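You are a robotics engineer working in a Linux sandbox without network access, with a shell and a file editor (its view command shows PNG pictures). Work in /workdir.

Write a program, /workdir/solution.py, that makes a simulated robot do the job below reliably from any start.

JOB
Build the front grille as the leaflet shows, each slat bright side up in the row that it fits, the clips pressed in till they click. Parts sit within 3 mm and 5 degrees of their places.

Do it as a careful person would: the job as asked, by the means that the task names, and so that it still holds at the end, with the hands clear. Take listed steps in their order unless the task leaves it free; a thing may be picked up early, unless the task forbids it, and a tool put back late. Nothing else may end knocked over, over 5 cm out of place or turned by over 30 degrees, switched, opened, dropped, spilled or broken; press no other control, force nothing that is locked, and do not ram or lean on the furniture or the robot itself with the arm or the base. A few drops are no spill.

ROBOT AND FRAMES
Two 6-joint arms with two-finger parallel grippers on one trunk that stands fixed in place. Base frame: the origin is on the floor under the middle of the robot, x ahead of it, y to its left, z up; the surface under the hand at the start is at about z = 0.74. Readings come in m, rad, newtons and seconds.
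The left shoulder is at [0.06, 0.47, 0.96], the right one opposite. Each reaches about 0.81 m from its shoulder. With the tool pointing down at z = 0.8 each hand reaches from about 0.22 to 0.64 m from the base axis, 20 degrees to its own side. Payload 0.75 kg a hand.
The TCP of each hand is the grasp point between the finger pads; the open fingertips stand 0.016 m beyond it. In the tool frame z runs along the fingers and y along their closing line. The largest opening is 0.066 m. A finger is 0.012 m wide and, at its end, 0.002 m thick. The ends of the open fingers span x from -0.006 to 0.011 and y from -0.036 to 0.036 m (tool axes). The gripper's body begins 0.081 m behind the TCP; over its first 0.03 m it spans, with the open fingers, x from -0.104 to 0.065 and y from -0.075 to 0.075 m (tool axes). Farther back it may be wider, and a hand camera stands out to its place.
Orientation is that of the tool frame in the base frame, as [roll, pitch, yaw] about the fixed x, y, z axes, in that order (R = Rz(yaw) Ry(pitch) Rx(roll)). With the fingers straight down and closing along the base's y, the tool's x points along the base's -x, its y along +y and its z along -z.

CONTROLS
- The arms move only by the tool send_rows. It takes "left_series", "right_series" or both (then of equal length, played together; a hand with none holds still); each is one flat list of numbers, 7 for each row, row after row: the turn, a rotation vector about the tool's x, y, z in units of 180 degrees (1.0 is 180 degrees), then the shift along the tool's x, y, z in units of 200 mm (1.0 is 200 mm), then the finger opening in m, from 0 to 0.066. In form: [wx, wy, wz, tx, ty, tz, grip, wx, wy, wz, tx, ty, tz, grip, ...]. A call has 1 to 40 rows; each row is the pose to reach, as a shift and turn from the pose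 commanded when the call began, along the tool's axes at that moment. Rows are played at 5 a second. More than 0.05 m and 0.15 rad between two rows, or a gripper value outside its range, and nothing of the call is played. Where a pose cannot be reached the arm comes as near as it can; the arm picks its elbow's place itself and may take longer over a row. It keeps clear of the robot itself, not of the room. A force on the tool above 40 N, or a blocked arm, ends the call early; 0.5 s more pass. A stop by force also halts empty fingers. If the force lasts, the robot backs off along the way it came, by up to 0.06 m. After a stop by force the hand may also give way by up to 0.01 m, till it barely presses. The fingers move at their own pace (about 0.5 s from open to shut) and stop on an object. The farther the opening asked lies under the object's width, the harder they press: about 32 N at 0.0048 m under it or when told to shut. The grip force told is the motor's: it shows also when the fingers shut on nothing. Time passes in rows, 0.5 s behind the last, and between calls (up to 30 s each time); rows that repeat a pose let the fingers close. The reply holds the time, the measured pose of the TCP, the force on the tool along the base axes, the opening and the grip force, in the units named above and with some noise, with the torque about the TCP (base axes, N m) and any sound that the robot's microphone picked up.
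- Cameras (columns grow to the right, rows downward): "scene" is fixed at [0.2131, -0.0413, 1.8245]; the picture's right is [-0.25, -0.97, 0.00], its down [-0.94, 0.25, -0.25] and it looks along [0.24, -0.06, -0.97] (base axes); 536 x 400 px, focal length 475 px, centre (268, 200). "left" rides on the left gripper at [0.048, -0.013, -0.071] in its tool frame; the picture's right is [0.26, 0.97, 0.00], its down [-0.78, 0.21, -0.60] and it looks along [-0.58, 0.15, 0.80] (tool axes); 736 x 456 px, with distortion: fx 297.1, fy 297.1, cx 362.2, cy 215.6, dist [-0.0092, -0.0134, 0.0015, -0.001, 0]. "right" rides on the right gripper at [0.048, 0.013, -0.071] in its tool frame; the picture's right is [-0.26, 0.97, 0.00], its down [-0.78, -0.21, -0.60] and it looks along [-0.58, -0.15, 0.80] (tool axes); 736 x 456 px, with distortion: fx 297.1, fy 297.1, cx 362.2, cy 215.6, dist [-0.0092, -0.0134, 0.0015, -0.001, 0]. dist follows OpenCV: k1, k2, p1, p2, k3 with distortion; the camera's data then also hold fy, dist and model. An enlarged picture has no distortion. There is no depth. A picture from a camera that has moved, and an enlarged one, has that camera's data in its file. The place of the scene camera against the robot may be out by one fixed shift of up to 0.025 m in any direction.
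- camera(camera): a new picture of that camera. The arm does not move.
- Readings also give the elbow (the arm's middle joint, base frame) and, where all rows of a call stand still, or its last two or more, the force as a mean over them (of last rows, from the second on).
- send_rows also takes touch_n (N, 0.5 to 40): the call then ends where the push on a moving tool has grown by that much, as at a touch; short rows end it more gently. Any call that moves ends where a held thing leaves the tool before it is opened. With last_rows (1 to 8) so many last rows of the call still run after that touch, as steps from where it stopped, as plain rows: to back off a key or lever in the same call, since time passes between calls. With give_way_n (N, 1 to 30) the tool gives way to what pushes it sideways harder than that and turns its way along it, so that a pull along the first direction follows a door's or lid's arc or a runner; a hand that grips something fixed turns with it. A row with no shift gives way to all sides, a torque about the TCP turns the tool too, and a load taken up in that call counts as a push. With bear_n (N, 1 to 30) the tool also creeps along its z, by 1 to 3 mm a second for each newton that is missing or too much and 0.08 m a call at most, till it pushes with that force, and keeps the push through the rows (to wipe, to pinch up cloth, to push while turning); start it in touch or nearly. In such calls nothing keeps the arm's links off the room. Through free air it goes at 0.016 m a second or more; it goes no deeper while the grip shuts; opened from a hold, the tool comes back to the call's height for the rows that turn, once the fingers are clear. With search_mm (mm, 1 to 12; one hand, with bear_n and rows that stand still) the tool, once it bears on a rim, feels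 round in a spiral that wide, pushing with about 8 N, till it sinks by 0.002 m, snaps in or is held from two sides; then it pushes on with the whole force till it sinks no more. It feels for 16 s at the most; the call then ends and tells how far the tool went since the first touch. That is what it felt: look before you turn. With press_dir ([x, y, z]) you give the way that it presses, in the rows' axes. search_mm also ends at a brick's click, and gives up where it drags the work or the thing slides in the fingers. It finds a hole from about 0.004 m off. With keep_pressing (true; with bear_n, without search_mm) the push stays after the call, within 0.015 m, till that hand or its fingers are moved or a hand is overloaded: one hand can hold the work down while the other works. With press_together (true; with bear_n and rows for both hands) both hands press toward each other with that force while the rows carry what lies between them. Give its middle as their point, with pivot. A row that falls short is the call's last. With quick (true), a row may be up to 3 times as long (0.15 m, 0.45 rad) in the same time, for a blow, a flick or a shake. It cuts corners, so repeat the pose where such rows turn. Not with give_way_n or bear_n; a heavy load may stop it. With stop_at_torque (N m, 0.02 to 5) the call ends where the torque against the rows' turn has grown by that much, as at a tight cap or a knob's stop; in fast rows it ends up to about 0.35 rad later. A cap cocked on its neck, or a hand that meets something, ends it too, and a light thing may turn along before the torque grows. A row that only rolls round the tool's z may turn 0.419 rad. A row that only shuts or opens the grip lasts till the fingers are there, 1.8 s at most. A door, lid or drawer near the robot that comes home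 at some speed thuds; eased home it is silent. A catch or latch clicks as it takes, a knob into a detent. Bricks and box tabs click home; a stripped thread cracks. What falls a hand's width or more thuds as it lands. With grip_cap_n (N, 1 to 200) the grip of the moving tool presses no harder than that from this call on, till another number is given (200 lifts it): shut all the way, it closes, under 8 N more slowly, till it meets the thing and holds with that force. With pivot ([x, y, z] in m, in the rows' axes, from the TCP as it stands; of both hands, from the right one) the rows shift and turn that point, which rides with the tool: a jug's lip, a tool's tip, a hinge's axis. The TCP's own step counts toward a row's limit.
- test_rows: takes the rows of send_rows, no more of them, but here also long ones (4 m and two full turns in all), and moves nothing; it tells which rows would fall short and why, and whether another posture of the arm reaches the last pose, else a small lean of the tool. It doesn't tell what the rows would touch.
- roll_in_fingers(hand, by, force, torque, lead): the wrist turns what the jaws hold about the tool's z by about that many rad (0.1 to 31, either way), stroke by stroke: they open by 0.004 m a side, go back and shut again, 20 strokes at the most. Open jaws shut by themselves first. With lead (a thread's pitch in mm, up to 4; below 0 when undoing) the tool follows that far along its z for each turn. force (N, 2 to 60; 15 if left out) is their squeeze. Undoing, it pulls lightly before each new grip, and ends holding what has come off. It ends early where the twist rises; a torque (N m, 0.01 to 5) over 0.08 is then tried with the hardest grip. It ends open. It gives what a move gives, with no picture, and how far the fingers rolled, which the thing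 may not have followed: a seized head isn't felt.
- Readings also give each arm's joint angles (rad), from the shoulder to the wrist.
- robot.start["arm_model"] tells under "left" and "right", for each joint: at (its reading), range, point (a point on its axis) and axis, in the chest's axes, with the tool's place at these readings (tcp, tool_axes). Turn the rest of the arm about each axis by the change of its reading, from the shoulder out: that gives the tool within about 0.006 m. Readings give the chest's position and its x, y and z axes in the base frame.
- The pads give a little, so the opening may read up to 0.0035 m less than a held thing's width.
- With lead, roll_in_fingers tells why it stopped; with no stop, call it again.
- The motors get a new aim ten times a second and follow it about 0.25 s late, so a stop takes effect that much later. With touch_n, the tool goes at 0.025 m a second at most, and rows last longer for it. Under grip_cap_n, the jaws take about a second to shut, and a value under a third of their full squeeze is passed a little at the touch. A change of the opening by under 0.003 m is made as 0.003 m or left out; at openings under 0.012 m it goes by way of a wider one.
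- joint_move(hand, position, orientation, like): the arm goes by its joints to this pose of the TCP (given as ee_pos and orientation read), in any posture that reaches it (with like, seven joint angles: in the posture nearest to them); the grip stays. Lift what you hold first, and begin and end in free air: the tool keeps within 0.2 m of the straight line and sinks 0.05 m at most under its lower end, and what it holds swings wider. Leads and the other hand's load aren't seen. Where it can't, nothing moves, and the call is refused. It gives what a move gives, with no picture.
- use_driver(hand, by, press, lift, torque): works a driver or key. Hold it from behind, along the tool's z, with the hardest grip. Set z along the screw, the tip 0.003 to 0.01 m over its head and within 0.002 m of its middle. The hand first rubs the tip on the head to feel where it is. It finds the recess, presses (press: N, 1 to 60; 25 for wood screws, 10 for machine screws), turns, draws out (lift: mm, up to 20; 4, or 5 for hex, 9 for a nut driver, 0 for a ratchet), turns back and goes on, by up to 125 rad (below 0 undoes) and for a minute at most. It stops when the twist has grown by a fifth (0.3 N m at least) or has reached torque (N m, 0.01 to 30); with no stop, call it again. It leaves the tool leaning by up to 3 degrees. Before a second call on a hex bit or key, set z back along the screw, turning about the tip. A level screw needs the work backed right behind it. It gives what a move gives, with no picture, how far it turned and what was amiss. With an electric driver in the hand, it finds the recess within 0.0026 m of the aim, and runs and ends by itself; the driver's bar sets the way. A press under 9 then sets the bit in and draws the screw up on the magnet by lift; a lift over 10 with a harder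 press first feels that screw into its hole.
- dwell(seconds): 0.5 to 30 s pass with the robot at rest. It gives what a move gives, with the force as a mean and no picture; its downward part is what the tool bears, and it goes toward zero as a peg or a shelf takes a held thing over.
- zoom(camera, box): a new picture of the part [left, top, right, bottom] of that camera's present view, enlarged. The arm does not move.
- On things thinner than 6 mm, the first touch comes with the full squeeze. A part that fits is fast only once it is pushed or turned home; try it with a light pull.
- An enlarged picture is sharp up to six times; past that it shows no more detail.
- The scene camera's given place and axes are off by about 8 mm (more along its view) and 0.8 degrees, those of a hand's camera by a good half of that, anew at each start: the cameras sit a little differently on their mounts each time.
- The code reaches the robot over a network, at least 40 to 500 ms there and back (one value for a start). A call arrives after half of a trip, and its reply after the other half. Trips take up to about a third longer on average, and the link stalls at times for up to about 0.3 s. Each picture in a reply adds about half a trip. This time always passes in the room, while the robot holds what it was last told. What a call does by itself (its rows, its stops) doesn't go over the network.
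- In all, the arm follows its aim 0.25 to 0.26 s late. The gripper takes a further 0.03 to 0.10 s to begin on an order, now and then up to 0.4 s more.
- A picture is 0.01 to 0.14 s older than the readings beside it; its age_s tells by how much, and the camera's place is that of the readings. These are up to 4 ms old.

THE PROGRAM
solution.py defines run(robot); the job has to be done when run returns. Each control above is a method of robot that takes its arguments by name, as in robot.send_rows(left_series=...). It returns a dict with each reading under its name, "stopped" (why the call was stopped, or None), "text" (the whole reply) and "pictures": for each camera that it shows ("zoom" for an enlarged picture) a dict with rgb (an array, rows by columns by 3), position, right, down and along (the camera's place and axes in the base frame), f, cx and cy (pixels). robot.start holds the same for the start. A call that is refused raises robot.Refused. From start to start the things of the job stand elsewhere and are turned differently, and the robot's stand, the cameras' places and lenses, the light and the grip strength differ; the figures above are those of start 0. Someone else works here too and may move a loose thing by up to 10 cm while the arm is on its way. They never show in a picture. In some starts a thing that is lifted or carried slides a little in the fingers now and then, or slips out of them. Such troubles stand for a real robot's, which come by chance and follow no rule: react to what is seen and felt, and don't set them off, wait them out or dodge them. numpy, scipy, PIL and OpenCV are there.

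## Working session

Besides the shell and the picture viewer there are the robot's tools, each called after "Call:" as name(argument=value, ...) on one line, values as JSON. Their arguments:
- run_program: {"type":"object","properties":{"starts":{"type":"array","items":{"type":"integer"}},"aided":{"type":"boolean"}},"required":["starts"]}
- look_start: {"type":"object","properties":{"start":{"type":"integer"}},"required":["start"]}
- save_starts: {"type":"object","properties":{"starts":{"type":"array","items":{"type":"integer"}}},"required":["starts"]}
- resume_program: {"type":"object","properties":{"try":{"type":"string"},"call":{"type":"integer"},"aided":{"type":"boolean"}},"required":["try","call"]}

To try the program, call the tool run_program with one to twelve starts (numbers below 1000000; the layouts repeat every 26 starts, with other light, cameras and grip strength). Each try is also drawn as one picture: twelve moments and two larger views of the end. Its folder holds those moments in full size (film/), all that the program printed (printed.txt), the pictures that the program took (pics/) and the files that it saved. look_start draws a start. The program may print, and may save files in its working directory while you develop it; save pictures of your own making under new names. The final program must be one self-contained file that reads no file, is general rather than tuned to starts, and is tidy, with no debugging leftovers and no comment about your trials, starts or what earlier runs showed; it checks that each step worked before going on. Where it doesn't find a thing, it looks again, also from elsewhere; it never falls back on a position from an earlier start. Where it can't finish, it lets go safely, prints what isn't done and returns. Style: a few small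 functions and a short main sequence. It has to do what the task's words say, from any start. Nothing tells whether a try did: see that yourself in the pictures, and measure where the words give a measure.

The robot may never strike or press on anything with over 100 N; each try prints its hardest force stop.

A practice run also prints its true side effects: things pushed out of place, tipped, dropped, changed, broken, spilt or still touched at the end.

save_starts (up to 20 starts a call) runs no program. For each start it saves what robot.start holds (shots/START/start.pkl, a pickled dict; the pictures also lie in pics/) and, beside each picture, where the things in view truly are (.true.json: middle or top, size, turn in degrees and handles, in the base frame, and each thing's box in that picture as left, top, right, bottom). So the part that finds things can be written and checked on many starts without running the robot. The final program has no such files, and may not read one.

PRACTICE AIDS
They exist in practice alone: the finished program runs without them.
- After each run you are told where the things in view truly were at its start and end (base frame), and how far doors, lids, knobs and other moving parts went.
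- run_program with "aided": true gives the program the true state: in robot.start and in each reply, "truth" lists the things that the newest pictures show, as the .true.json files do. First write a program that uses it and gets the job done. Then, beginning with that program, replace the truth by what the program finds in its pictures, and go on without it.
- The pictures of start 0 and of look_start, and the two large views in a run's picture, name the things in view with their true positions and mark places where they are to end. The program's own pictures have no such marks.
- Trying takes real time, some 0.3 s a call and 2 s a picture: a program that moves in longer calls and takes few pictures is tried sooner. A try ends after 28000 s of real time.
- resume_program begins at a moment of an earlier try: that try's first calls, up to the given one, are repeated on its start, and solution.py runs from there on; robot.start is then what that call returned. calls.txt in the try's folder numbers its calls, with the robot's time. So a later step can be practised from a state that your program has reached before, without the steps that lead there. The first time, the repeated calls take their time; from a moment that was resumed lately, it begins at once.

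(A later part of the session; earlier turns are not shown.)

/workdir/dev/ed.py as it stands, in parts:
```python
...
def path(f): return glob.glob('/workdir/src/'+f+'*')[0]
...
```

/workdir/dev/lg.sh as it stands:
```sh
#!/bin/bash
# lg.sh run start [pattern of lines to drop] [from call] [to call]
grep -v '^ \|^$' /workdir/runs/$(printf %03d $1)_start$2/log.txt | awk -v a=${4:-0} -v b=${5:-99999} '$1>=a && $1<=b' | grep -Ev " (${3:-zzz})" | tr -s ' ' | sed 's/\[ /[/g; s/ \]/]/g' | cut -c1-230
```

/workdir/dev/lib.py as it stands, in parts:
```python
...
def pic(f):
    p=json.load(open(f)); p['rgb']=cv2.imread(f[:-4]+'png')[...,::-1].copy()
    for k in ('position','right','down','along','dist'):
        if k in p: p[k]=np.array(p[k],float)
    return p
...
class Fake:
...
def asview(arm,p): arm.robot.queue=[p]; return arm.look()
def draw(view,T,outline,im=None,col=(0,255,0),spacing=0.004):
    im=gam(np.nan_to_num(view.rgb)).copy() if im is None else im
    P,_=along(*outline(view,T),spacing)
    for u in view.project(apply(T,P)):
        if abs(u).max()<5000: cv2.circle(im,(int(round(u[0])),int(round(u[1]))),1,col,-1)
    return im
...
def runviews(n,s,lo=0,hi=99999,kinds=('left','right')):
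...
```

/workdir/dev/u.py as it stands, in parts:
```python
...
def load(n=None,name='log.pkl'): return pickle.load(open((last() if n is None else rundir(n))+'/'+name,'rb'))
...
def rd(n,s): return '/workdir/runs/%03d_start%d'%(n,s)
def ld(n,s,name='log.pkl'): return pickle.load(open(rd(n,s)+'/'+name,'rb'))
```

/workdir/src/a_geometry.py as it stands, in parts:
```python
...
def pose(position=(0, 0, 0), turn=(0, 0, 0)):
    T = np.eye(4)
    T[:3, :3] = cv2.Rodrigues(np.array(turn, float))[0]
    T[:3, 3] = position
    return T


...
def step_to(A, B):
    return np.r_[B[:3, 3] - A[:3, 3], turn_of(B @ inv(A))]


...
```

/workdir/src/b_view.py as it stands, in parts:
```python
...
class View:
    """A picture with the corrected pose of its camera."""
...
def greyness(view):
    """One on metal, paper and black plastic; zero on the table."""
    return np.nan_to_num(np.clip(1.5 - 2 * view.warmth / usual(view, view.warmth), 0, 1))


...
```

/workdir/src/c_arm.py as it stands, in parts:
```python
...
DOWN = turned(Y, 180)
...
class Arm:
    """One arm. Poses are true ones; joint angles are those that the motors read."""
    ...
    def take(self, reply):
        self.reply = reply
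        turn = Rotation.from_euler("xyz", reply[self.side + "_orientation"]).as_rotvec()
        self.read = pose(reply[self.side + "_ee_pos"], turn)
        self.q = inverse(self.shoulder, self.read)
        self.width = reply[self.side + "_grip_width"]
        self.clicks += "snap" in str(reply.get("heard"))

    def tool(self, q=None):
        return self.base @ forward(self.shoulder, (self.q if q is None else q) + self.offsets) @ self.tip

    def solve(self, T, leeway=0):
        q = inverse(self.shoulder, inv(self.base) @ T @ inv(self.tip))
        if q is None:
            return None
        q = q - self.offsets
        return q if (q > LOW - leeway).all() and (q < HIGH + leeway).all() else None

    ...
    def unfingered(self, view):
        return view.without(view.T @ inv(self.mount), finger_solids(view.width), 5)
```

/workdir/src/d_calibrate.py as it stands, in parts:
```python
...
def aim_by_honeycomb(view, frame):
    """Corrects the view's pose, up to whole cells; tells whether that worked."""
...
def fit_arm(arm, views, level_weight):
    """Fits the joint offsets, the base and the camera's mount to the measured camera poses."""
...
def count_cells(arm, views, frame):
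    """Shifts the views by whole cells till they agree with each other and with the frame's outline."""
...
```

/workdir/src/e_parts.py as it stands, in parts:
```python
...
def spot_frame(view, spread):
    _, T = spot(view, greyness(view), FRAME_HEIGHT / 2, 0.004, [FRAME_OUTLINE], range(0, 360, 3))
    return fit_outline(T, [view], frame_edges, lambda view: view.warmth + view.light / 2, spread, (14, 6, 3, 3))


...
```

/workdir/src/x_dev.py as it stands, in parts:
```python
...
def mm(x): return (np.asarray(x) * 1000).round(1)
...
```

View /workdir/tmp/m.png

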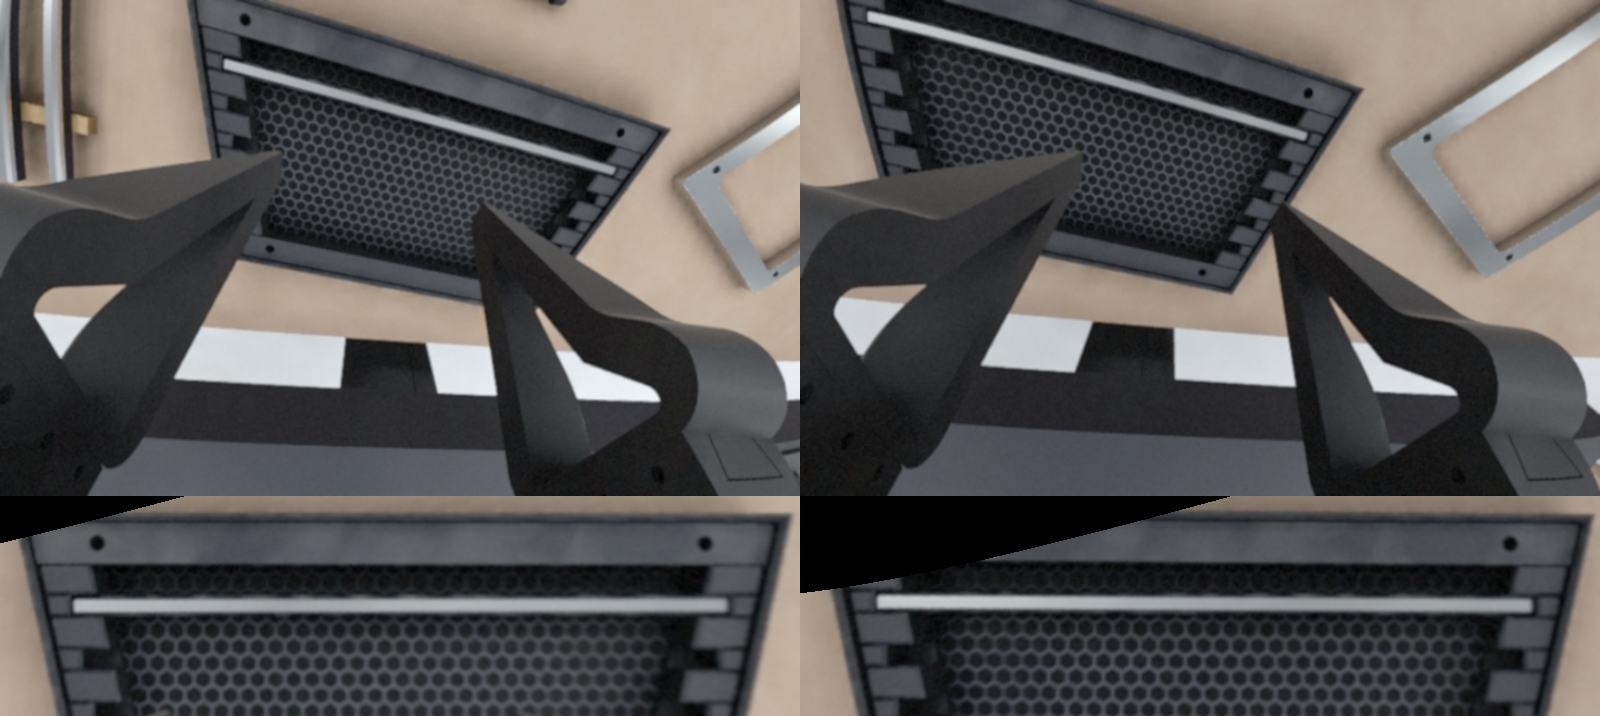

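```bash
cd /workdir && grep -h calibrated runs/03[3-7]_start*/log.txt | tr -s ' ' | sed 's/\[ /[/' | awk '{ $1="";$2=""; print }' | python3 -c "
import sys,numpy as np
for l in sys.stdin:
    v=np.array(l[l.index('[')+1:l.index(']')].split(),float); print(l.split()[0][0],len(v),'%.1f/%.1f'%(np.median(v),v.max()),end=' | ')
"; echo; cat > dev/m4.py <<'E'
from lib import *
def calviews(n,s,side,hi=80):
    o=ld(n,s,'out.pkl'); files=sorted((f for f in glob.glob(rd(n,s)+'/pics/*.json') if 'true' not in f),key=lambda f:int(os.path.basename(f).split('_')[0]))
    calls=[(i+1,e) for i,e in enumerate(o['log']) if e[0] in('camera','zoom')]; files=files[len(files)-len(calls):]; out=[]
    a=Arm(Fake(s),side); a.given_mount=a.mount=o['given'][side]
    for (c,e),f in zip(calls,files):
        if c<=hi and e[0]=='camera' and e[1]['camera']==side:
            a.take(next(x[2] for x in o['log'][c-1::-1] if side+'_grip_width' in x[2])); v=asview(a,pic(f)); v.call=c
            if aim_by_honeycomb(v,o['frame']): out.append(v)
    return a,out,o
if __name__=='__main__':
    n,s,side=int(sys.argv[1]),int(sys.argv[2]),sys.argv[3]
    a,views,o=calviews(n,s,side)
    fit_arm(a,views,0); views=[a.unfingered(v) for v in views]; count_cells(a,views,o['frame']); print(fit_arm(a,views,1).round(1))
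    for v in views: print(v.call,mm(step_to(a.tool(v.q)@a.mount,v.T)),v.q.round(2))
    print(a.offsets,mm(step_to(np.eye(4),a.base)),mm(step_to(a.given_mount,a.mount)))
E
cd dev; python3 m4.py 37 41 left
```

```text
l 11 1.7/3.1 | r 11 1.2/2.1 | l 11 1.0/1.6 | r 11 1.0/1.5 | l 11 1.2/2.0 | r 11 1.0/2.1 | l 11 0.9/1.4 | r 11 1.7/2.3 | l 11 1.3/2.1 | r 11 1.1/2.1 | l 11 1.1/1.6 | r 11 1.1/1.9 | l 11 1.2/1.5 | r 11 0.8/1.5 | l 11 1.5/2.9 | r 11 1.0/1.4 | l 11 0.7/1.6 | r 11 0.9/1.2 | l 11 1.0/1.1 | r 11 1.0/1.6 | l 11 1.1/1.5 | r 11 1.3/2.4 | l 11 1.3/1.5 | r 11 1.8/2.2 | l 11 1.1/1.8 | r 11 1.1/2.1 | l 11 0.8/2.0 | r 11 1.0/2.0 | l 11 0.9/1.1 | r 11 1.0/1.5 | l 11 1.0/2.3 | r 11 1.9/3.1 | l 11 1.8/3.1 | r 11 0.9/2.4 | l 11 1.1/1.8 | r 11 1.3/2.9 | l 11 1.0/1.8 | r 11 1.2/1.5 | l 11 1.1/1.6 | r 11 1.2/1.9 | l 11 0.9/2.1 | r 11 1.6/3.0 | l 11 0.8/1.9 | r 11 1.3/1.9 | l 11 1.0/1.9 | r 11 1.1/1.8 | l 11 1.5/2.1 | r 11 1.0/1.7 | l 11 3.7/23.8 | r 11 1.3/4.2 | l 11 1.1/2.6 | r 11 1.1/1.6 | l 11 2.0/4.5 | r 11 1.4/3.5 | l 11 1.1/1.5 | r 11 0.9/1.3 | l 11 1.2/1.9 | r 11 1.3/2.3 | 
[ 1.6  4.2 23.8  3.   3.7  3.8  2.7  1.5  4.4  5.   1.8]
9 [-0.3 -0.1  0.3 -1.2  1.2 -0.4] [-0.95  0.43  1.71  0.08  0.7  -2.29]
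12 [-0.8  0.1  0.1  0.1  0.3  1.8] [-1.07  0.89  0.76  0.21  1.6  -2.  ]
15 [ 0.5  4.8  0.2 -0.3 -2.  13. ] [-0.43  1.07  0.66 -0.71  1.78 -1.74]
18 [-0.1 -0.2 -0.6 -0.1  0.9 -1.3] [-0.44  0.21  2.2  -1.33  0.66 -1.53]
21 [ 0.1 -0.7 -0.2  0.8 -0.9 -0.2] [-0.39  0.6   1.45 -0.78  1.31 -0.62]
24 [ 0.4  0.5 -0.2  3.   0.2 -0.3] [-1.14  0.24  2.2   1.47  0.4   0.87]
27 [ 0.2  0.1  0.3  2.1 -0.3 -1.5] [-1.32  0.55  1.69  1.02  0.73  1.11]
30 [-0.  -0.3  0.1  0.9 -1.2  0.8] [-1.26  0.68  1.2   0.61  1.37  1.48]
33 [-0.3  0.9 -0.1 -0.1  0.9  3. ] [-1.35  1.12  0.52  0.69  1.68  1.63]
36 [-0.1 -0.3 -0.2 -0.4  0.1  4. ] [-0.65  0.89  0.85 -0.38  1.49  2.35]
39 [ 0.4 -0.2  0.1 -1.2 -0.5 -1. ] [-0.78  0.42  1.69 -0.25  0.71  2.39]
[-0.0385  0.0015 -0.0036  0.0786  0.0687  0.0211] [12.5 -0.2 -3.5  9.6 -0.1 -6.2] [ 5.   3.3 -5.6  7.7  0.5  0.8]
```

```bash
cd /workdir/dev && cat > m5.py <<'E'
from m4 import *
n,s,side=int(sys.argv[1]),int(sys.argv[2]),sys.argv[3]
o=ld(n,s,'out.pkl')
for c in range(7,41):
    name,kw,r=o['log'][c-1]
    print(c,name,len(kw.get(side+'_series',[]))//7,r.get('t'),r.get(side+'_joint angles'),r.get('stopped'),[k for k in r if 'left' in k] if c==9 else '')
E
python3 m5.py 37 41 left | head -16;  python3 m4.py 37 41 right; python3 m4.py 37 48 left
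```

```text
7 send_rows 28 15.8 [0.948, 0.428, 0.0, 1.716, -0.082, 0.695, 2.283] None 
8 send_rows 2 16.8 [0.948, 0.428, 0.0, 1.716, -0.08, 0.695, 2.283] None 
9 camera 0 None None None []
10 send_rows 7 19.2 [1.073, 0.892, 0.0, 0.766, -0.208, 1.595, 2.004] None 
11 send_rows 2 20.2 [1.073, 0.894, 0.0, 0.764, -0.208, 1.595, 2.002] None 
12 camera 0 None None None 
13 send_rows 11 23.4 [0.424, 1.073, 0.0, 0.663, 0.716, 1.784, 1.744] None 
14 send_rows 2 24.5 [0.424, 1.073, 0.0, 0.663, 0.716, 1.784, 1.742] None 
15 camera 0 None None None 
16 send_rows 11 27.7 [0.443, 0.208, 0.0, 2.196, 1.33, 0.663, 1.524] None 
17 send_rows 2 28.7 [0.443, 0.208, 0.0, 2.196, 1.33, 0.663, 1.524] None 
18 camera 0 None None None 
19 send_rows 15 32.7 [0.393, 0.595, 0.0, 1.456, 0.778, 1.307, 0.616] None 
20 send_rows 2 33.8 [0.393, 0.597, 0.0, 1.454, 0.778, 1.307, 0.616] None 
21 camera 0 None None None 
22 send_rows 36 42.0 [1.141, 0.241, 0.0, 2.194, -1.471, 0.401, -0.871] None 
[2.3 2.6 1.6 1.3 0.9 4.2 0.7 1.2 1.8 0.9 1. ]
43 [-0.1  0.1  0.1  1.8 -1.3  1.2] [ 0.75  0.28  1.86  0.47  0.56 -2.31]
46 [ 0.   0.1  0.1 -0.2 -0.4 -2.1] [ 0.87  1.06  0.51  0.23  1.49 -2.23]
49 [ 0.3 -0.  -0.1  0.7  1.3 -0.4] [ 0.76  0.57  1.26  0.27  1.13 -1.84]
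52 [-0.   0.2  0.1 -1.1  0.4 -0.5] [ 1.26  0.59  1.35 -0.59  0.87 -1.81]
55 [ 0.1 -0.1  0.1  0.6  0.   0.7] [ 1.15  0.35  2.08 -1.75  0.25 -1.56]
58 [-0.3 -0.5 -0.  -1.   0.5 -3.3] [ 1.32  1.08  0.64 -0.68  1.67 -0.28]
61 [ 0.1  0.1 -0.1  0.1 -0.3  0.5] [0.5  1.06 0.71 0.77 1.67 0.75]
64 [-0.1 -0.2 -0.1 -0.6  0.8  1. ] [0.82 0.29 2.15 2.   0.32 0.91]
67 [-0.1  0.1  0.   0.4 -1.5 -0.5] [0.52 0.48 1.6  0.8  1.07 1.55]
70 [ 0.1  0.  -0.   0.7 -0.4  0.1] [ 1.1   0.21  1.95 -0.3   0.47  2.1 ]
73 [ 0.1  0.  -0.1 -0.8  0.3  0. ] [ 1.09  0.65  1.14 -0.08  1.06  2.17]
[-0.042  -0.0097 -0.0038  0.0913  0.0188  0.0121] [-20.2  -4.7   3.7   6.9  10.5  -5.7] [ 1.1  2.4  1.6 -8.9 -2.2  0.3]
[1.7 1.4 4.5 0.6 1.6 2.3 2.5 2.2 1.8 2.9 2. ]
9 [-0.3 -0.1 -0.  -0.7  0.4 -0. ] [-0.93  0.47  1.64  0.08  0.73 -2.27]
12 [-0.3 -0.2 -0.2  1.1 -0.4  1.1] [-0.44  0.94  0.79 -0.75  1.58 -2.23]
15 [ 0.4  0.2 -0.1  1.   1.1  3.6] [-1.06  1.01  0.53  0.21  1.7  -1.97]
18 [ 0.1  0.1 -0.1  0.   0.2 -0.4] [-0.59  0.17  2.24 -1.56  0.45 -1.44]
21 [ 0.2 -0.3 -0.1 -0.3 -0.8 -0.6] [-0.39  0.65  1.57 -0.99  1.14 -1.15]
24 [-0.2  0.2  0.3 -1.8  0.2 -0.1] [-0.81  0.57  1.15 -0.11  1.41 -0.93]
27 [ 0.2  0.3 -0.1  1.  -1.2 -2. ] [-1.12  0.26  2.15  1.42  0.39  0.94]
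30 [-0.3 -0.1  0.1 -0.1  1.8  0.4] [-1.25  0.72  1.12  0.61  1.4   1.51]
33 [-0.2  0.1  0.   1.5 -0.7  0. ] [-1.28  0.57  1.66  1.01  0.75  1.97]
36 [ 0.   0.1  0.  -0.1 -0.3  2.3] [-0.64  0.99  0.66 -0.38  1.59  2.32]
39 [ 0.4 -0.2  0.4 -1.3  0.1  0.2] [-0.77  0.46  1.62 -0.24  0.74  2.39]
[ 0.0238 -0.0069 -0.0077 -0.0605 -0.0428 -0.0019] [-1.9  9.3  3.1 -2.9 11.3  3.9] [ 0.3  2.8 -4.9 -5.2 -1.9 -0.3]
```

```bash
cd /workdir/dev && cat > m6.py <<'E'
from m4 import *
n,s,side=int(sys.argv[1]),int(sys.argv[2]),sys.argv[3]
a,views,o=calviews(n,s,side)
fit_arm(a,views,0)
for v in views: print(v.call,mm(step_to(a.tool(v.q)@a.mount,v.T)[:3]@o['frame'][:3,:3]))
views=[a.unfingered(v) for v in views]; count_cells(a,views,o['frame']); m=fit_arm(a,views,1)
T=pose(o['frame'][:3,3]+[0,0,0.02])@DOWN; q=a.solve(T)
k=m.argmax(); print(fit_arm(a,views[:k]+views[k+1:],1).round(1))
for v in views: print(v.call,mm(step_to(a.tool(v.q)@a.mount,v.T)),v.q.round(2))
print(a.offsets,mm(step_to(np.eye(4),a.base)),mm(step_to(a.given_mount,a.mount)))
print('change at the frame',mm(step_to(T,a.tool(q))))
E
python3 m6.py 37 41 left
```

```text
9 [ 9.1 17.   0.3]
12 [22.3  6.8 -0. ]
15 [20.1 22.9  0.3]
18 [-13.2  43.   -0.1]
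21 [21.8 50.9  0.2]
24 [-5.6 -7.8 -0. ]
27 [ 3.9 -8.6  0.1]
30 [12.7 -9.8 -0.2]
33 [25.5 -1.9 -0.3]
36 [29.5 13.7 -0.1]
39 [24.7 24.6 -0.2]
[2.  3.4 2.9 2.4 4.  2.9 2.1 4.2 5.4 2. ]
9 [-0.2  0.   0.4 -1.4  0.9 -0.2] [-0.95  0.43  1.71  0.08  0.7  -2.29]
12 [-0.7  0.2  0.2 -0.2  0.3  2. ] [-1.07  0.89  0.76  0.21  1.6  -2.  ]
15 [ 0.6  5.1  0.2 -0.6 -2.5 13.6] [-0.43  1.07  0.66 -0.71  1.78 -1.74]
18 [-0.1  0.  -0.6  0.1  0.2 -0.8] [-0.44  0.21  2.2  -1.33  0.66 -1.53]
21 [ 0.2 -0.5 -0.3  0.6 -1.4  0.3] [-0.39  0.6   1.45 -0.78  1.31 -0.62]
24 [ 0.3  0.4 -0.2  3.2  0.1  0.1] [-1.14  0.24  2.2   1.47  0.4   0.87]
27 [ 0.2  0.   0.3  2.3 -0.3 -1.2] [-1.32  0.55  1.69  1.02  0.73  1.11]
30 [ 0.  -0.4  0.1  1.  -1.1  1.1] [-1.26  0.68  1.2   0.61  1.37  1.48]
33 [-0.3  0.8 -0.1  0.   1.1  3.4] [-1.35  1.12  0.52  0.69  1.68  1.63]
36 [-0.  -0.1 -0.1 -0.6 -0.2  4.3] [-0.65  0.89  0.85 -0.38  1.49  2.35]
39 [ 0.4 -0.2  0.2 -1.2 -0.8 -0.7] [-0.78  0.42  1.69 -0.25  0.71  2.39]
[-0.0402  0.0015 -0.0032  0.0785  0.0689  0.0204] [13.4 -0.2 -3.4  9.4 -0.2 -5.3] [ 5.1  3.3 -5.4  7.6  0.5  1. ]
change at the frame [-0.2 -0.1  0.1  0.2  0.2 -0. ]
```

```bash
cd /workdir && cat > dev/m7.py <<'E'
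import glob,re,numpy as np
good=[];bad=[]
for f in sorted(glob.glob('/workdir/runs/0[23]*_start*/log.txt')):
    L=[l.replace('[',' ').replace(']',' ').split() for l in open(f)]
    for i,w in enumerate(L):
        if len(w)>1 and w[1]=='slat' and len(w)==6 and len(L[i-1])==7:
            seated=i+1<len(L) and L[i+1][1]=='SEATED'
            if seated: continue
            sc=np.array(L[i-1][3:],float); ln,roll,z,tilt=map(float,w[2:]); m=min(sc[:2]) if abs(roll)!=90 else min(sc[2:])
            e=ln-np.array([330,318,306,294,282]); e=e[abs(e+1.5).argmin()]
            (good if m>3.5 else bad).append((f.split('/')[-2],w[0],round(e,1),roll,z,tilt,m))
g=np.array([x[2:] for x in good]); print(len(good),len(bad))
for roll in (0,180,90):
    k=abs(g[:,1])==roll; print(roll,k.sum(),np.percentile(g[k,0],[0,2,10,50,90,98,100]) if k.any() else '')
for x in good:
    if abs(x[2]+1.5)>3 or abs(x[5])>12: print(x)
print(np.histogram(g[g[:,1]==0,2],np.arange(8,40,1.0)))
E
python3 dev/m7.py; grep -h -B1 'SEATED' runs/03[3-7]_start*/log.txt | grep -A1 surround | grep SEATED | tr -s ' ' | sed 's/.*SEATED//; s/[][]//g' | python3 -c "
import sys,numpy as np
v=np.array([l.split() for l in sys.stdin],float); print(len(v)); print(np.sort(v.max(axis=1)).round(1)); print(np.sort(np.ptp(v,axis=1)).round(1))"
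```

```text
197 22
0 195 [-49.    -44.848  -4.4    -2.8    -0.8     8.948  11.2  ]
180 0 
90 2 [-1.6  -1.56 -1.4  -0.6   0.2   0.36  0.4 ]
('026_start18', '19', np.float64(-2.4), 0.0, 27.0, 12.7, np.float64(5.4))
('029_start1', '227', np.float64(-3.6), 0.0, 32.0, 52.7, np.float64(5.2))
('029_start10', '220', np.float64(-19.2), 0.0, 14.0, -7.6, np.float64(4.2))
('029_start10', '257', np.float64(-18.0), 0.0, 13.0, -7.6, np.float64(4.3))
('029_start14', '212', np.float64(-1.6), 0.0, 30.5, 49.5, np.float64(4.5))
('029_start14', '355', np.float64(-1.6), 0.0, 30.5, 53.6, np.float64(4.4))
('029_start18', '239', np.float64(-5.6), 0.0, 15.0, 0.0, np.float64(4.7))
('029_start18', '299', np.float64(-5.6), 0.0, 15.0, 0.0, np.float64(4.6))
('029_start18', '330', np.float64(-6.4), 0.0, 15.5, 3.5, np.float64(4.7))
('037_start37', '155', np.float64(-3.6), 0.0, 31.9, 79.5, np.float64(5.4))
('037_start37', '318', np.float64(-1.2), 0.0, 30.5, -42.6, np.float64(4.8))
('037_start39', '190', np.float64(-5.2), 0.0, 35.0, -70.3, np.float64(5.4))
('037_start41', '147', np.float64(-4.8), 0.0, 29.0, 0.0, np.float64(5.1))
('037_start41', '159', np.float64(-1.3), 0.0, 21.5, -44.4, np.float64(4.8))
('037_start41', '180', np.float64(-3.3), 0.0, 23.5, -44.7, np.float64(5.3))
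('037_start41', '205', np.float64(10.9), 0.0, 14.0, 0.0, np.float64(4.4))
('037_start41', '219', np.float64(-44.8), 0.0, 14.0, 0.0, np.float64(4.8))
('037_start41', '251', np.float64(-1.7), 0.0, 22.0, -47.9, np.float64(4.6))
('037_start41', '272', np.float64(-1.7), 0.0, 22.0, -41.1, np.float64(5.3))
('037_start41', '287', np.float64(-4.8), 0.0, 29.0, 0.0, np.float64(5.0))
('037_start41', '297', np.float64(10.5), 0.0, 14.0, 0.0, np.float64(4.3))
('037_start41', '311', np.float64(-45.2), 0.0, 14.5, 4.2, np.float64(4.7))
('037_start41', '343', np.float64(-0.7), 0.0, 21.0, -54.6, np.float64(4.8))
('037_start41', '364', np.float64(-0.1), 0.0, 21.0, -40.8, np.float64(5.2))
('037_start41', '389', np.float64(11.2), 0.0, 13.5, 2.9, np.float64(4.2))
('037_start41', '403', np.float64(-44.8), 0.0, 14.0, 0.0, np.float64(4.5))
('037_start41', '435', np.float64(-0.4), 0.0, 21.0, -54.5, np.float64(4.5))
('037_start41', '456', np.float64(-2.1), 0.0, 22.5, -44.5, np.float64(5.0))
('037_start41', '471', np.float64(-6.4), 0.0, 30.5, -3.2, np.float64(5.0))
('037_start41', '471', np.float64(-4.8), 0.0, 29.5, -10.8, np.float64(5.2))
('037_start41', '481', np.float64(8.9), 0.0, 15.5, -3.0, np.float64(4.4))
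('037_start41', '495', np.float64(-45.2), 0.0, 14.5, -4.2, np.float64(4.7))
('037_start41', '527', np.float64(0.3), 0.0, 20.0, -47.6, np.float64(4.8))
('037_start41', '548', np.float64(-0.9), 0.0, 21.5, -44.4, np.float64(5.1))
('037_start41', '573', np.float64(9.3), 0.0, 15.0, 0.0, np.float64(4.3))
('037_start41', '587', np.float64(-45.6), 0.0, 15.0, 0.0, np.float64(4.7))
('037_start49', '309', np.float64(-3.2), 0.0, 32.0, -42.8, np.float64(5.1))
('037_start49', '367', np.float64(-34.2), 0.0, 16.0, -32.3, np.float64(4.9))
('037_start49', '379', np.float64(-3.8), 0.0, 32.5, 32.4, np.float64(3.8))
('037_start49', '439', np.float64(-49.0), 0.0, 18.5, -64.4, np.float64(4.7))
('037_start49', '469', np.float64(-4.8), 0.0, 28.5, 3.6, np.float64(5.5))
('037_start49', '481', np.float64(-38.6), 0.0, 8.5, 4.1, np.float64(4.6))
(array([ 1,  0,  0,  0,  0,  2, 13, 11,  5,  0,  1,  0,  1,  5,  3,  1,  4,
       15, 44, 49, 27,  4,  4,  1,  3,  0,  0,  1,  0,  0,  0]), array([ 8.,  9., 10., 11., 12., 13., 14., 15., 16., 17., 18., 19., 20.,
       21., 22., 23., 24., 25., 26., 27., 28., 29., 30., 31., 32., 33.,
       34., 35., 36., 37., 38., 39.]))
111
[-0.9 -0.5 -0.5 -0.3 -0.3 -0.2 -0.1 -0.1 -0.1 -0.1 -0.1 -0.1 -0.1 -0.
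 -0.  -0.  -0.  -0.  -0.  -0.  -0.  -0.   0.1  0.1  0.1  0.1  0.1  0.1
  0.1  0.1  0.1  0.1  0.2  0.2  0.2  0.2  0.2  0.2  0.2  0.2  0.3  0.3
  0.3  0.3  0.3  0.3  0.3  0.3  0.3  0.3  0.4  0.4  0.4  0.4  0.4  0.4
  0.4  0.4  0.4  0.4  0.5  0.5  0.5  0.5  0.5  0.5  0.5  0.5  0.5  0.5
  0.5  0.6  0.6  0.6  0.6  0.6  0.6  0.6  0.6  0.6  0.6  0.7  0.7  0.7
  0.7  0.7  0.7  0.8  0.8  0.8  0.8  0.8  0.8  0.9  1.   1.   1.   1.
  1.   1.1  1.1  1.1  1.2  1.2  1.3  1.3  1.4  1.4  1.5  2.3  2.6]
[0.5 0.6 0.8 0.8 0.8 0.8 1.  1.  1.1 1.1 1.1 1.2 1.2 1.2 1.2 1.3 1.3 1.4
 1.4 1.4 1.4 1.4 1.5 1.6 1.6 1.7 1.7 1.7 1.7 1.8 1.8 1.8 1.8 1.8 1.8 1.8
 1.9 1.9 1.9 1.9 1.9 1.9 1.9 1.9 1.9 1.9 2.  2.  2.  2.  2.  2.  2.1 2.1
 2.1 2.1 2.2 2.2 2.2 2.2 2.2 2.3 2.3 2.3 2.3 2.3 2.3 2.3 2.4 2.4 2.4 2.4
 2.5 2.5 2.5 2.5 2.6 2.6 2.6 2.6 2.7 2.7 2.7 2.8 2.8 2.8 3.  3.  3.1 3.1
 3.2 3.2 3.4 3.4 3.5 3.5 3.6 3.6 3.8 3.8 3.8 3.9 3.9 3.9 4.  4.  4.3 4.3
 4.4 4.8 5.5]
```

```bash
cd /workdir/dev && ./lg.sh 37 49 'shine|slat |settle|miss|low|around|plan|travel' 0 260 | cut -c1-150; cat > m8.py <<'E'
from lib import *
def overview(n,s,c):
    vs,o=runviews(n,s,c-3,c,('scene',)); assert len(vs)==4,[v.call for v in vs]
    a,b,c_,d=(v.pic['rgb'] for v in vs)
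    return View(dict(vs[0].pic,rgb=np.vstack([np.hstack([a,b]),np.hstack([c_,d])])),o['scene']),o
if __name__=='__main__':
    n,s,c=map(int,sys.argv[1:4])
    v,o=overview(n,s,c)
    T,share=spot_frame(v,[0.01,0.01,0,0,0,0.05]); print(share,mm(step_to(o['frame'],T)))
    im=draw(v,T,frame_edges)
    g=np.uint8(255*greyness(v))
    cv2.imwrite('/workdir/tmp/m.png',np.hstack([cv2.resize(im,(900,672))[...,::-1],cv2.resize(np.dstack([g]*3),(900,672))]))
E
python3 m8.py 37 49 6
```

```text
6 things 0.33 [-0. -0. -0.1] [0.45 0.49 0.18]
78 things 0.33 [-0. 0. -0.] [0.46 0.49 0.18]
84 frame moved [59.9 -59.9 0. 0. 0. -1782.4]
84 things 0.71 [0. 0. 0.] [0.43 0.48 0.18]
157 things 0.71 [0. -0. -0.1] [0.43 0.49 0.18]
163 things 0.31 [-61.5 58.7 1786.9] [0.47 0.5 0.18]
235 things 0.32 [-61.5 58.7 1786.8] [0.47 0.52 0.18]
235 calibrated left 11 [1.3 1. 0.4 1.2 0.7 1.1 1.3 1.1 1.5 1. 1.3]
235 calibrated right 11 [0.9 0.4 0.9 0.9 0.9 1.1 0.6 1.3 1. 0.8 0.8]
240 fingers 1.0 [-0.1 0. 0.7 0.6 -1.5 -2.7]
245 fingers 1.0 [-0. 0. 0.4 -0.6 0.4 5.5]
251 things 0.31 [-61.6 58.7 1786.7] [0.47 0.49 0.18]
0.3181818181818182 [ -61.6   58.7    0.     0.     0.  1786.7]
```

View /workdir/tmp/m.png

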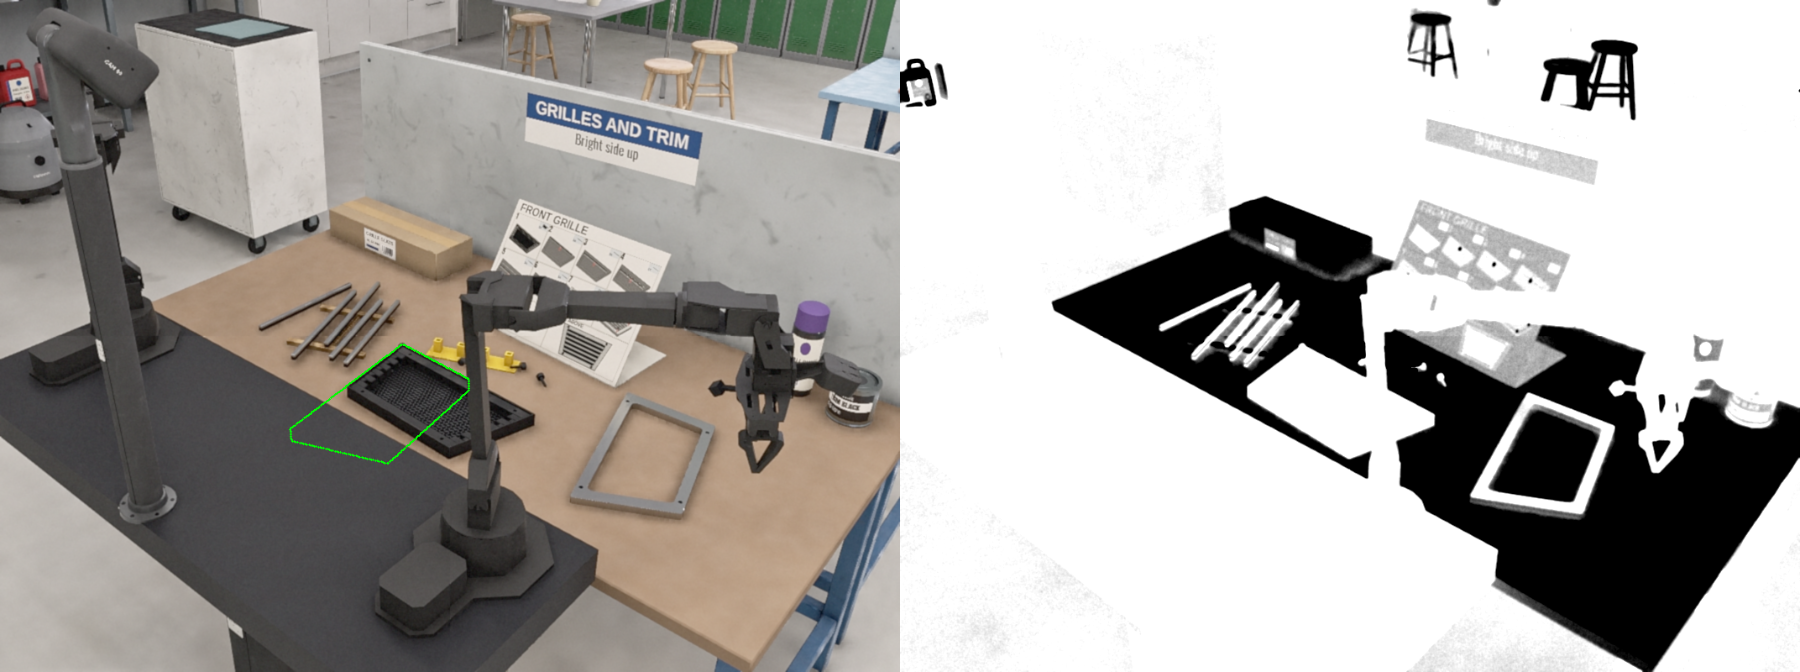

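```bash
cd /workdir && ls shots | sort -n | tr '\n' ' '; cat > dev/m9.py <<'E'
import glob,json,os,numpy as np
seen={}
for f in glob.glob('/workdir/shots/*/pics/000_scene.json')+glob.glob('/workdir/runs/*/pics/000_scene.json'):
    s=int(f.split('/')[3].split('start')[-1]); seen[s]=json.load(open(f))
for s in sorted(seen):
    p=seen[s]; print(s,s%26,np.round(p['position'],2),np.round(p['along'],2),round(p['f']),p['cx'],p['cy'],end=' || ' if s%2==0 else '\n')
E
python3 dev/m9.py
```

```text
0 1 2 3 4 5 6 7 8 9 10 11 12 13 14 15 16 17 18 19 20 21 22 23 24 25 0 0 [ 0.21 -0.04  1.82] [ 0.24 -0.06 -0.97] 475 268.0 200.0 || 1 1 [0.19 0.11 1.83] [ 0.26 -0.18 -0.95] 463 268.0 200.0
2 2 [ 0.32 -0.47  1.9 ] [ 0.11  0.25 -0.96] 310 268.0 200.0 || 3 3 [0.21 0.57 1.68] [ 0.22 -0.54 -0.81] 323 268.0 200.0
4 4 [ 0.19 -0.1   1.94] [ 0.21 -0.02 -0.98] 479 268.0 200.0 || 5 5 [ 0.1  -0.05  2.14] [ 0.29 -0.05 -0.96] 550 268.0 200.0
6 6 [0.32 0.31 1.82] [ 0.13 -0.26 -0.96] 312 268.0 200.0 || 7 7 [0.17 0.22 1.91] [ 0.26 -0.19 -0.95] 409 268.0 200.0
8 8 [ 0.3  -0.89  1.45] [ 0.24  0.72 -0.65] 484 268.0 200.0 || 9 9 [ 0.07 -0.04  2.2 ] [ 0.24  0.05 -0.97] 550 268.0 200.0
10 10 [ 0.08 -0.09  2.25] [ 0.23  0.07 -0.97] 550 268.0 200.0 || 11 11 [-0.2   0.18  1.59] [ 0.66 -0.22 -0.72] 550 268.0 200.0
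12 12 [0.2  0.18 1.92] [ 0.2  -0.21 -0.96] 382 268.0 200.0 || 13 13 [0.07 0.31 2.15] [ 0.25 -0.17 -0.95] 550 268.0 200.0
14 14 [ 0.18 -0.03  1.94] [ 0.24 -0.01 -0.97] 416 268.0 200.0 || 15 15 [0.03 0.17 2.25] [ 0.31 -0.1  -0.95] 550 268.0 200.0
16 16 [0.12 0.07 2.17] [ 0.26 -0.14 -0.96] 550 268.0 200.0 || 17 17 [0.16 0.11 1.86] [ 0.28 -0.14 -0.95] 466 268.0 200.0
18 18 [0.12 0.2  1.86] [ 0.31 -0.14 -0.94] 526 268.0 200.0 || 19 19 [0.22 0.09 1.89] [ 0.21 -0.11 -0.97] 482 268.0 200.0
20 20 [0.16 0.09 2.23] [ 0.24 -0.09 -0.97] 550 268.0 200.0 || 21 21 [ 0.23 -0.15  1.92] [ 0.18  0.02 -0.98] 418 268.0 200.0
22 22 [0.26 0.22 1.93] [ 0.11 -0.14 -0.98] 330 268.0 200.0 || 23 23 [0.13 0.13 1.91] [ 0.29 -0.13 -0.95] 454 268.0 200.0
24 24 [0.1  0.01 2.23] [ 0.26 -0.03 -0.96] 550 268.0 200.0 || 25 25 [-0.    0.6   2.05] [ 0.34 -0.4  -0.86] 517 268.0 200.0
26 0 [ 0.25 -0.25  1.84] [ 0.2   0.12 -0.97] 466 268.0 200.0 || 27 1 [0.05 0.15 2.16] [ 0.28 -0.17 -0.94] 550 268.0 200.0
29 3 [0.17 0.18 1.91] [ 0.26 -0.15 -0.95] 412 268.0 200.0
30 4 [0.15 0.03 1.91] [ 0.28 -0.14 -0.95] 476 268.0 200.0 || 32 6 [-0.01  0.12  2.15] [ 0.32 -0.11 -0.94] 550 268.0 200.0 || 34 8 [ 0.24 -0.65  1.7 ] [ 0.29  0.53 -0.8 ] 450 268.0 200.0 || 36 10 [0.14 0.04 1.9 ] [ 0.29 -0.02 -0.96] 402 268.0 200.0 || 37 11 [-0.03 -0.01  2.18] [ 0.36 -0.12 -0.93] 550 268.0 200.0
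38 12 [-0.    0.1   2.25] [ 0.33 -0.08 -0.94] 550 268.0 200.0 || 39 13 [0.07 0.41 2.13] [ 0.24 -0.24 -0.94] 537 268.0 200.0
40 14 [0.18 0.08 1.92] [ 0.19 -0.06 -0.98] 416 268.0 200.0 || 41 15 [0.19 0.22 1.92] [ 0.24 -0.16 -0.96] 443 268.0 200.0
42 16 [0.37 0.21 1.82] [ 0.07 -0.25 -0.97] 311 268.0 200.0 || 43 17 [0.2  0.06 1.89] [ 0.2  -0.07 -0.98] 416 268.0 200.0
44 18 [0.17 0.18 1.88] [ 0.25 -0.12 -0.96] 508 268.0 200.0 || 46 20 [0.07 0.12 2.2 ] [ 0.29 -0.13 -0.95] 550 268.0 200.0 || 48 22 [0.2  0.08 1.95] [ 0.23 -0.04 -0.97] 465 268.0 200.0 || 49 23 [-0.79 -1.11  1.83] [ 0.67  0.55 -0.51] 550 268.0 200.0
51 25 [ 0.15 -0.05  1.9 ] [ 0.28  0.05 -0.96] 447 268.0 200.0
```

Call:
save_starts(starts=[100,101,102,103,104,105,106,107,108,109,110,111,112,113,114,115,116,117,118,119])

```text
shots/100: start.pkl, pics/000_scene.true.json, pics/000_right.true.json, pics/000_left.true.json
shots/101: start.pkl, pics/000_scene.true.json, pics/000_right.true.json, pics/000_left.true.json
shots/102: start.pkl, pics/000_scene.true.json, pics/000_right.true.json, pics/000_left.true.json
shots/103: start.pkl, pics/000_scene.true.json, pics/000_right.true.json, pics/000_left.true.json
shots/104: start.pkl, pics/000_scene.true.json, pics/000_right.true.json, pics/000_left.true.json
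shots/105: start.pkl, pics/000_scene.true.json, pics/000_right.true.json, pics/000_left.true.json
shots/106: start.pkl, pics/000_scene.true.json, pics/000_right.true.json, pics/000_left.true.json
shots/107: start.pkl, pics/000_scene.true.json, pics/000_right.true.json, pics/000_left.true.json
shots/108: start.pkl, pics/000_scene.true.json, pics/000_right.true.json, pics/000_left.true.json
shots/109: start.pkl, pics/000_scene.true.json, pics/000_right.true.json, pics/000_left.true.json
shots/110: start.pkl, pics/000_scene.true.json, pics/000_right.true.json, pics/000_left.true.json
shots/111: start.pkl, pics/000_scene.true.json, pics/000_right.true.json, pics/000_left.true.json
shots/112: start.pkl, pics/000_scene.true.json, pics/000_right.true.json, pics/000_left.true.json
shots/113: start.pkl, pics/000_scene.true.json, pics/000_right.true.json, pics/000_left.true.json
shots/114: start.pkl, pics/000_scene.true.json, pics/000_right.true.json, pics/000_left.true.json
shots/115: start.pkl, pics/000_scene.true.json, pics/000_right.true.json, pics/000_left.true.json
shots/116: start.pkl, pics/000_scene.true.json, pics/000_right.true.json, pics/000_left.true.json
shots/117: start.pkl, pics/000_scene.true.json, pics/000_right.true.json, pics/000_left.true.json
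shots/118: start.pkl, pics/000_scene.true.json, pics/000_right.true.json, pics/000_left.true.json
shots/119: start.pkl, pics/000_scene.true.json, pics/000_right.true.json, pics/000_left.true.json
```

Call:
save_starts(starts=[120,121,122,123,124,125,126,127,128,129,130,131,132,133,134,135,136,137,138,139])

```text
shots/120: start.pkl, pics/000_scene.true.json, pics/000_right.true.json, pics/000_left.true.json
shots/121: start.pkl, pics/000_scene.true.json, pics/000_right.true.json, pics/000_left.true.json
shots/122: start.pkl, pics/000_scene.true.json, pics/000_right.true.json, pics/000_left.true.json
shots/123: start.pkl, pics/000_scene.true.json, pics/000_right.true.json, pics/000_left.true.json
shots/124: start.pkl, pics/000_scene.true.json, pics/000_right.true.json, pics/000_left.true.json
shots/125: start.pkl, pics/000_scene.true.json, pics/000_right.true.json, pics/000_left.true.json
shots/126: start.pkl, pics/000_scene.true.json, pics/000_right.true.json, pics/000_left.true.json
shots/127: start.pkl, pics/000_scene.true.json, pics/000_right.true.json, pics/000_left.true.json
shots/128: start.pkl, pics/000_scene.true.json, pics/000_right.true.json, pics/000_left.true.json
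shots/129: start.pkl, pics/000_scene.true.json, pics/000_right.true.json, pics/000_left.true.json
shots/130: start.pkl, pics/000_scene.true.json, pics/000_right.true.json, pics/000_left.true.json
shots/131: start.pkl, pics/000_scene.true.json, pics/000_right.true.json, pics/000_left.true.json
shots/132: start.pkl, pics/000_scene.true.json, pics/000_right.true.json, pics/000_left.true.json
shots/133: start.pkl, pics/000_scene.true.json, pics/000_right.true.json, pics/000_left.true.json
shots/134: start.pkl, pics/000_scene.true.json, pics/000_right.true.json, pics/000_left.true.json
shots/135: start.pkl, pics/000_scene.true.json, pics/000_right.true.json, pics/000_left.true.json
shots/136: start.pkl, pics/000_scene.true.json, pics/000_right.true.json, pics/000_left.true.json
shots/137: start.pkl, pics/000_scene.true.json, pics/000_right.true.json, pics/000_left.true.json
shots/138: start.pkl, pics/000_scene.true.json, pics/000_right.true.json, pics/000_left.true.json
shots/139: start.pkl, pics/000_scene.true.json, pics/000_right.true.json, pics/000_left.true.json
```

Call:
save_starts(starts=[140,141,142,143,144,145,146,147,148,149,150,151,152,153,154,155,156,157,158,159])

```text
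shots/140: start.pkl, pics/000_scene.true.json, pics/000_right.true.json, pics/000_left.true.json
shots/141: start.pkl, pics/000_scene.true.json, pics/000_right.true.json, pics/000_left.true.json
shots/142: start.pkl, pics/000_scene.true.json, pics/000_right.true.json, pics/000_left.true.json
shots/143: start.pkl, pics/000_scene.true.json, pics/000_right.true.json, pics/000_left.true.json
shots/144: start.pkl, pics/000_scene.true.json, pics/000_right.true.json, pics/000_left.true.json
shots/145: start.pkl, pics/000_scene.true.json, pics/000_right.true.json, pics/000_left.true.json
shots/146: start.pkl, pics/000_scene.true.json, pics/000_right.true.json, pics/000_left.true.json
shots/147: start.pkl, pics/000_scene.true.json, pics/000_right.true.json, pics/000_left.true.json
shots/148: start.pkl, pics/000_scene.true.json, pics/000_right.true.json, pics/000_left.true.json
shots/149: start.pkl, pics/000_scene.true.json, pics/000_right.true.json, pics/000_left.true.json
shots/150: start.pkl, pics/000_scene.true.json, pics/000_right.true.json, pics/000_left.true.json
shots/151: start.pkl, pics/000_scene.true.json, pics/000_right.true.json, pics/000_left.true.json
shots/152: start.pkl, pics/000_scene.true.json, pics/000_right.true.json, pics/000_left.true.json
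shots/153: start.pkl, pics/000_scene.true.json, pics/000_right.true.json, pics/000_left.true.json
shots/154: start.pkl, pics/000_scene.true.json, pics/000_right.true.json, pics/000_left.true.json
shots/155: start.pkl, pics/000_scene.true.json, pics/000_right.true.json, pics/000_left.true.json
shots/156: start.pkl, pics/000_scene.true.json, pics/000_right.true.json, pics/000_left.true.json
shots/157: start.pkl, pics/000_scene.true.json, pics/000_right.true.json, pics/000_left.true.json
shots/158: start.pkl, pics/000_scene.true.json, pics/000_right.true.json, pics/000_left.true.json
shots/159: start.pkl, pics/000_scene.true.json, pics/000_right.true.json, pics/000_left.true.json
```

```bash
cd /workdir && cat > dev/m9.py <<'E'
import glob,json,os,numpy as np,cv2
seen={}
for f in glob.glob('/workdir/shots/*/pics/000_scene.json')+glob.glob('/workdir/runs/*/pics/000_scene.json'):
    s=int(f.split('/')[3].split('start')[-1]); seen[s]=json.load(open(f)),f
odd=[]
for s in sorted(seen):
    p,f=seen[s]
    if p['along'][2]>-0.9: print(s,s%26,np.round(p['position'],2),np.round(p['along'],2),round(p['f'])); odd.append((s,f))
print(len(odd),len(seen))
ims=[]
for s,f in odd:
    im=cv2.imread(f[:-4]+'png'); im=cv2.resize(im,(400,299)); cv2.putText(im,str(s),(5,25),0,0.8,(0,0,255),2); ims.append(im)
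while len(ims)%4: ims.append(ims[0]*0)
cv2.imwrite('/workdir/tmp/m.png',np.vstack([np.hstack(ims[i:i+4]) for i in range(0,len(ims),4)]))
E
python3 dev/m9.py
```

```text
3 3 [0.21 0.57 1.68] [ 0.22 -0.54 -0.81] 323
8 8 [ 0.3  -0.89  1.45] [ 0.24  0.72 -0.65] 484
11 11 [-0.2   0.18  1.59] [ 0.66 -0.22 -0.72] 550
25 25 [-0.    0.6   2.05] [ 0.34 -0.4  -0.86] 517
34 8 [ 0.24 -0.65  1.7 ] [ 0.29  0.53 -0.8 ] 450
49 23 [-0.79 -1.11  1.83] [ 0.67  0.55 -0.51] 550
103 25 [ 0.06 -0.54  1.73] [ 0.36  0.4  -0.84] 446
107 3 [0.03 0.92 1.82] [ 0.31 -0.64 -0.7 ] 494
109 5 [-0.12  0.31  1.49] [ 0.53 -0.44 -0.73] 422
110 6 [0.47 0.67 1.58] [-0.05 -0.67 -0.74] 399
111 7 [-0.27 -0.63  2.02] [ 0.47  0.36 -0.81] 535
112 8 [ 0.01 -0.87  1.9 ] [ 0.36  0.54 -0.76] 550
124 20 [0.29 0.63 1.57] [ 0.2  -0.64 -0.74] 374
128 24 [0.35 0.95 1.83] [ 0.09 -0.69 -0.72] 545
129 25 [-0.23 -1.19  2.09] [ 0.4   0.61 -0.68] 550
135 5 [ 0.58 -0.87  1.45] [-0.11  0.73 -0.67] 379
138 8 [0.09 0.67 1.57] [ 0.32 -0.61 -0.73] 378
140 10 [ 0.12 -1.17  2.22] [ 0.19  0.62 -0.76] 550
145 15 [-0.24  1.27  1.97] [ 0.39 -0.65 -0.65] 550
151 21 [0.15 0.77 1.84] [ 0.19 -0.63 -0.75] 483
152 22 [0.37 0.65 1.7 ] [ 0.11 -0.57 -0.81] 319
154 24 [0.25 0.74 1.5 ] [ 0.22 -0.71 -0.67] 409
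22 105
```

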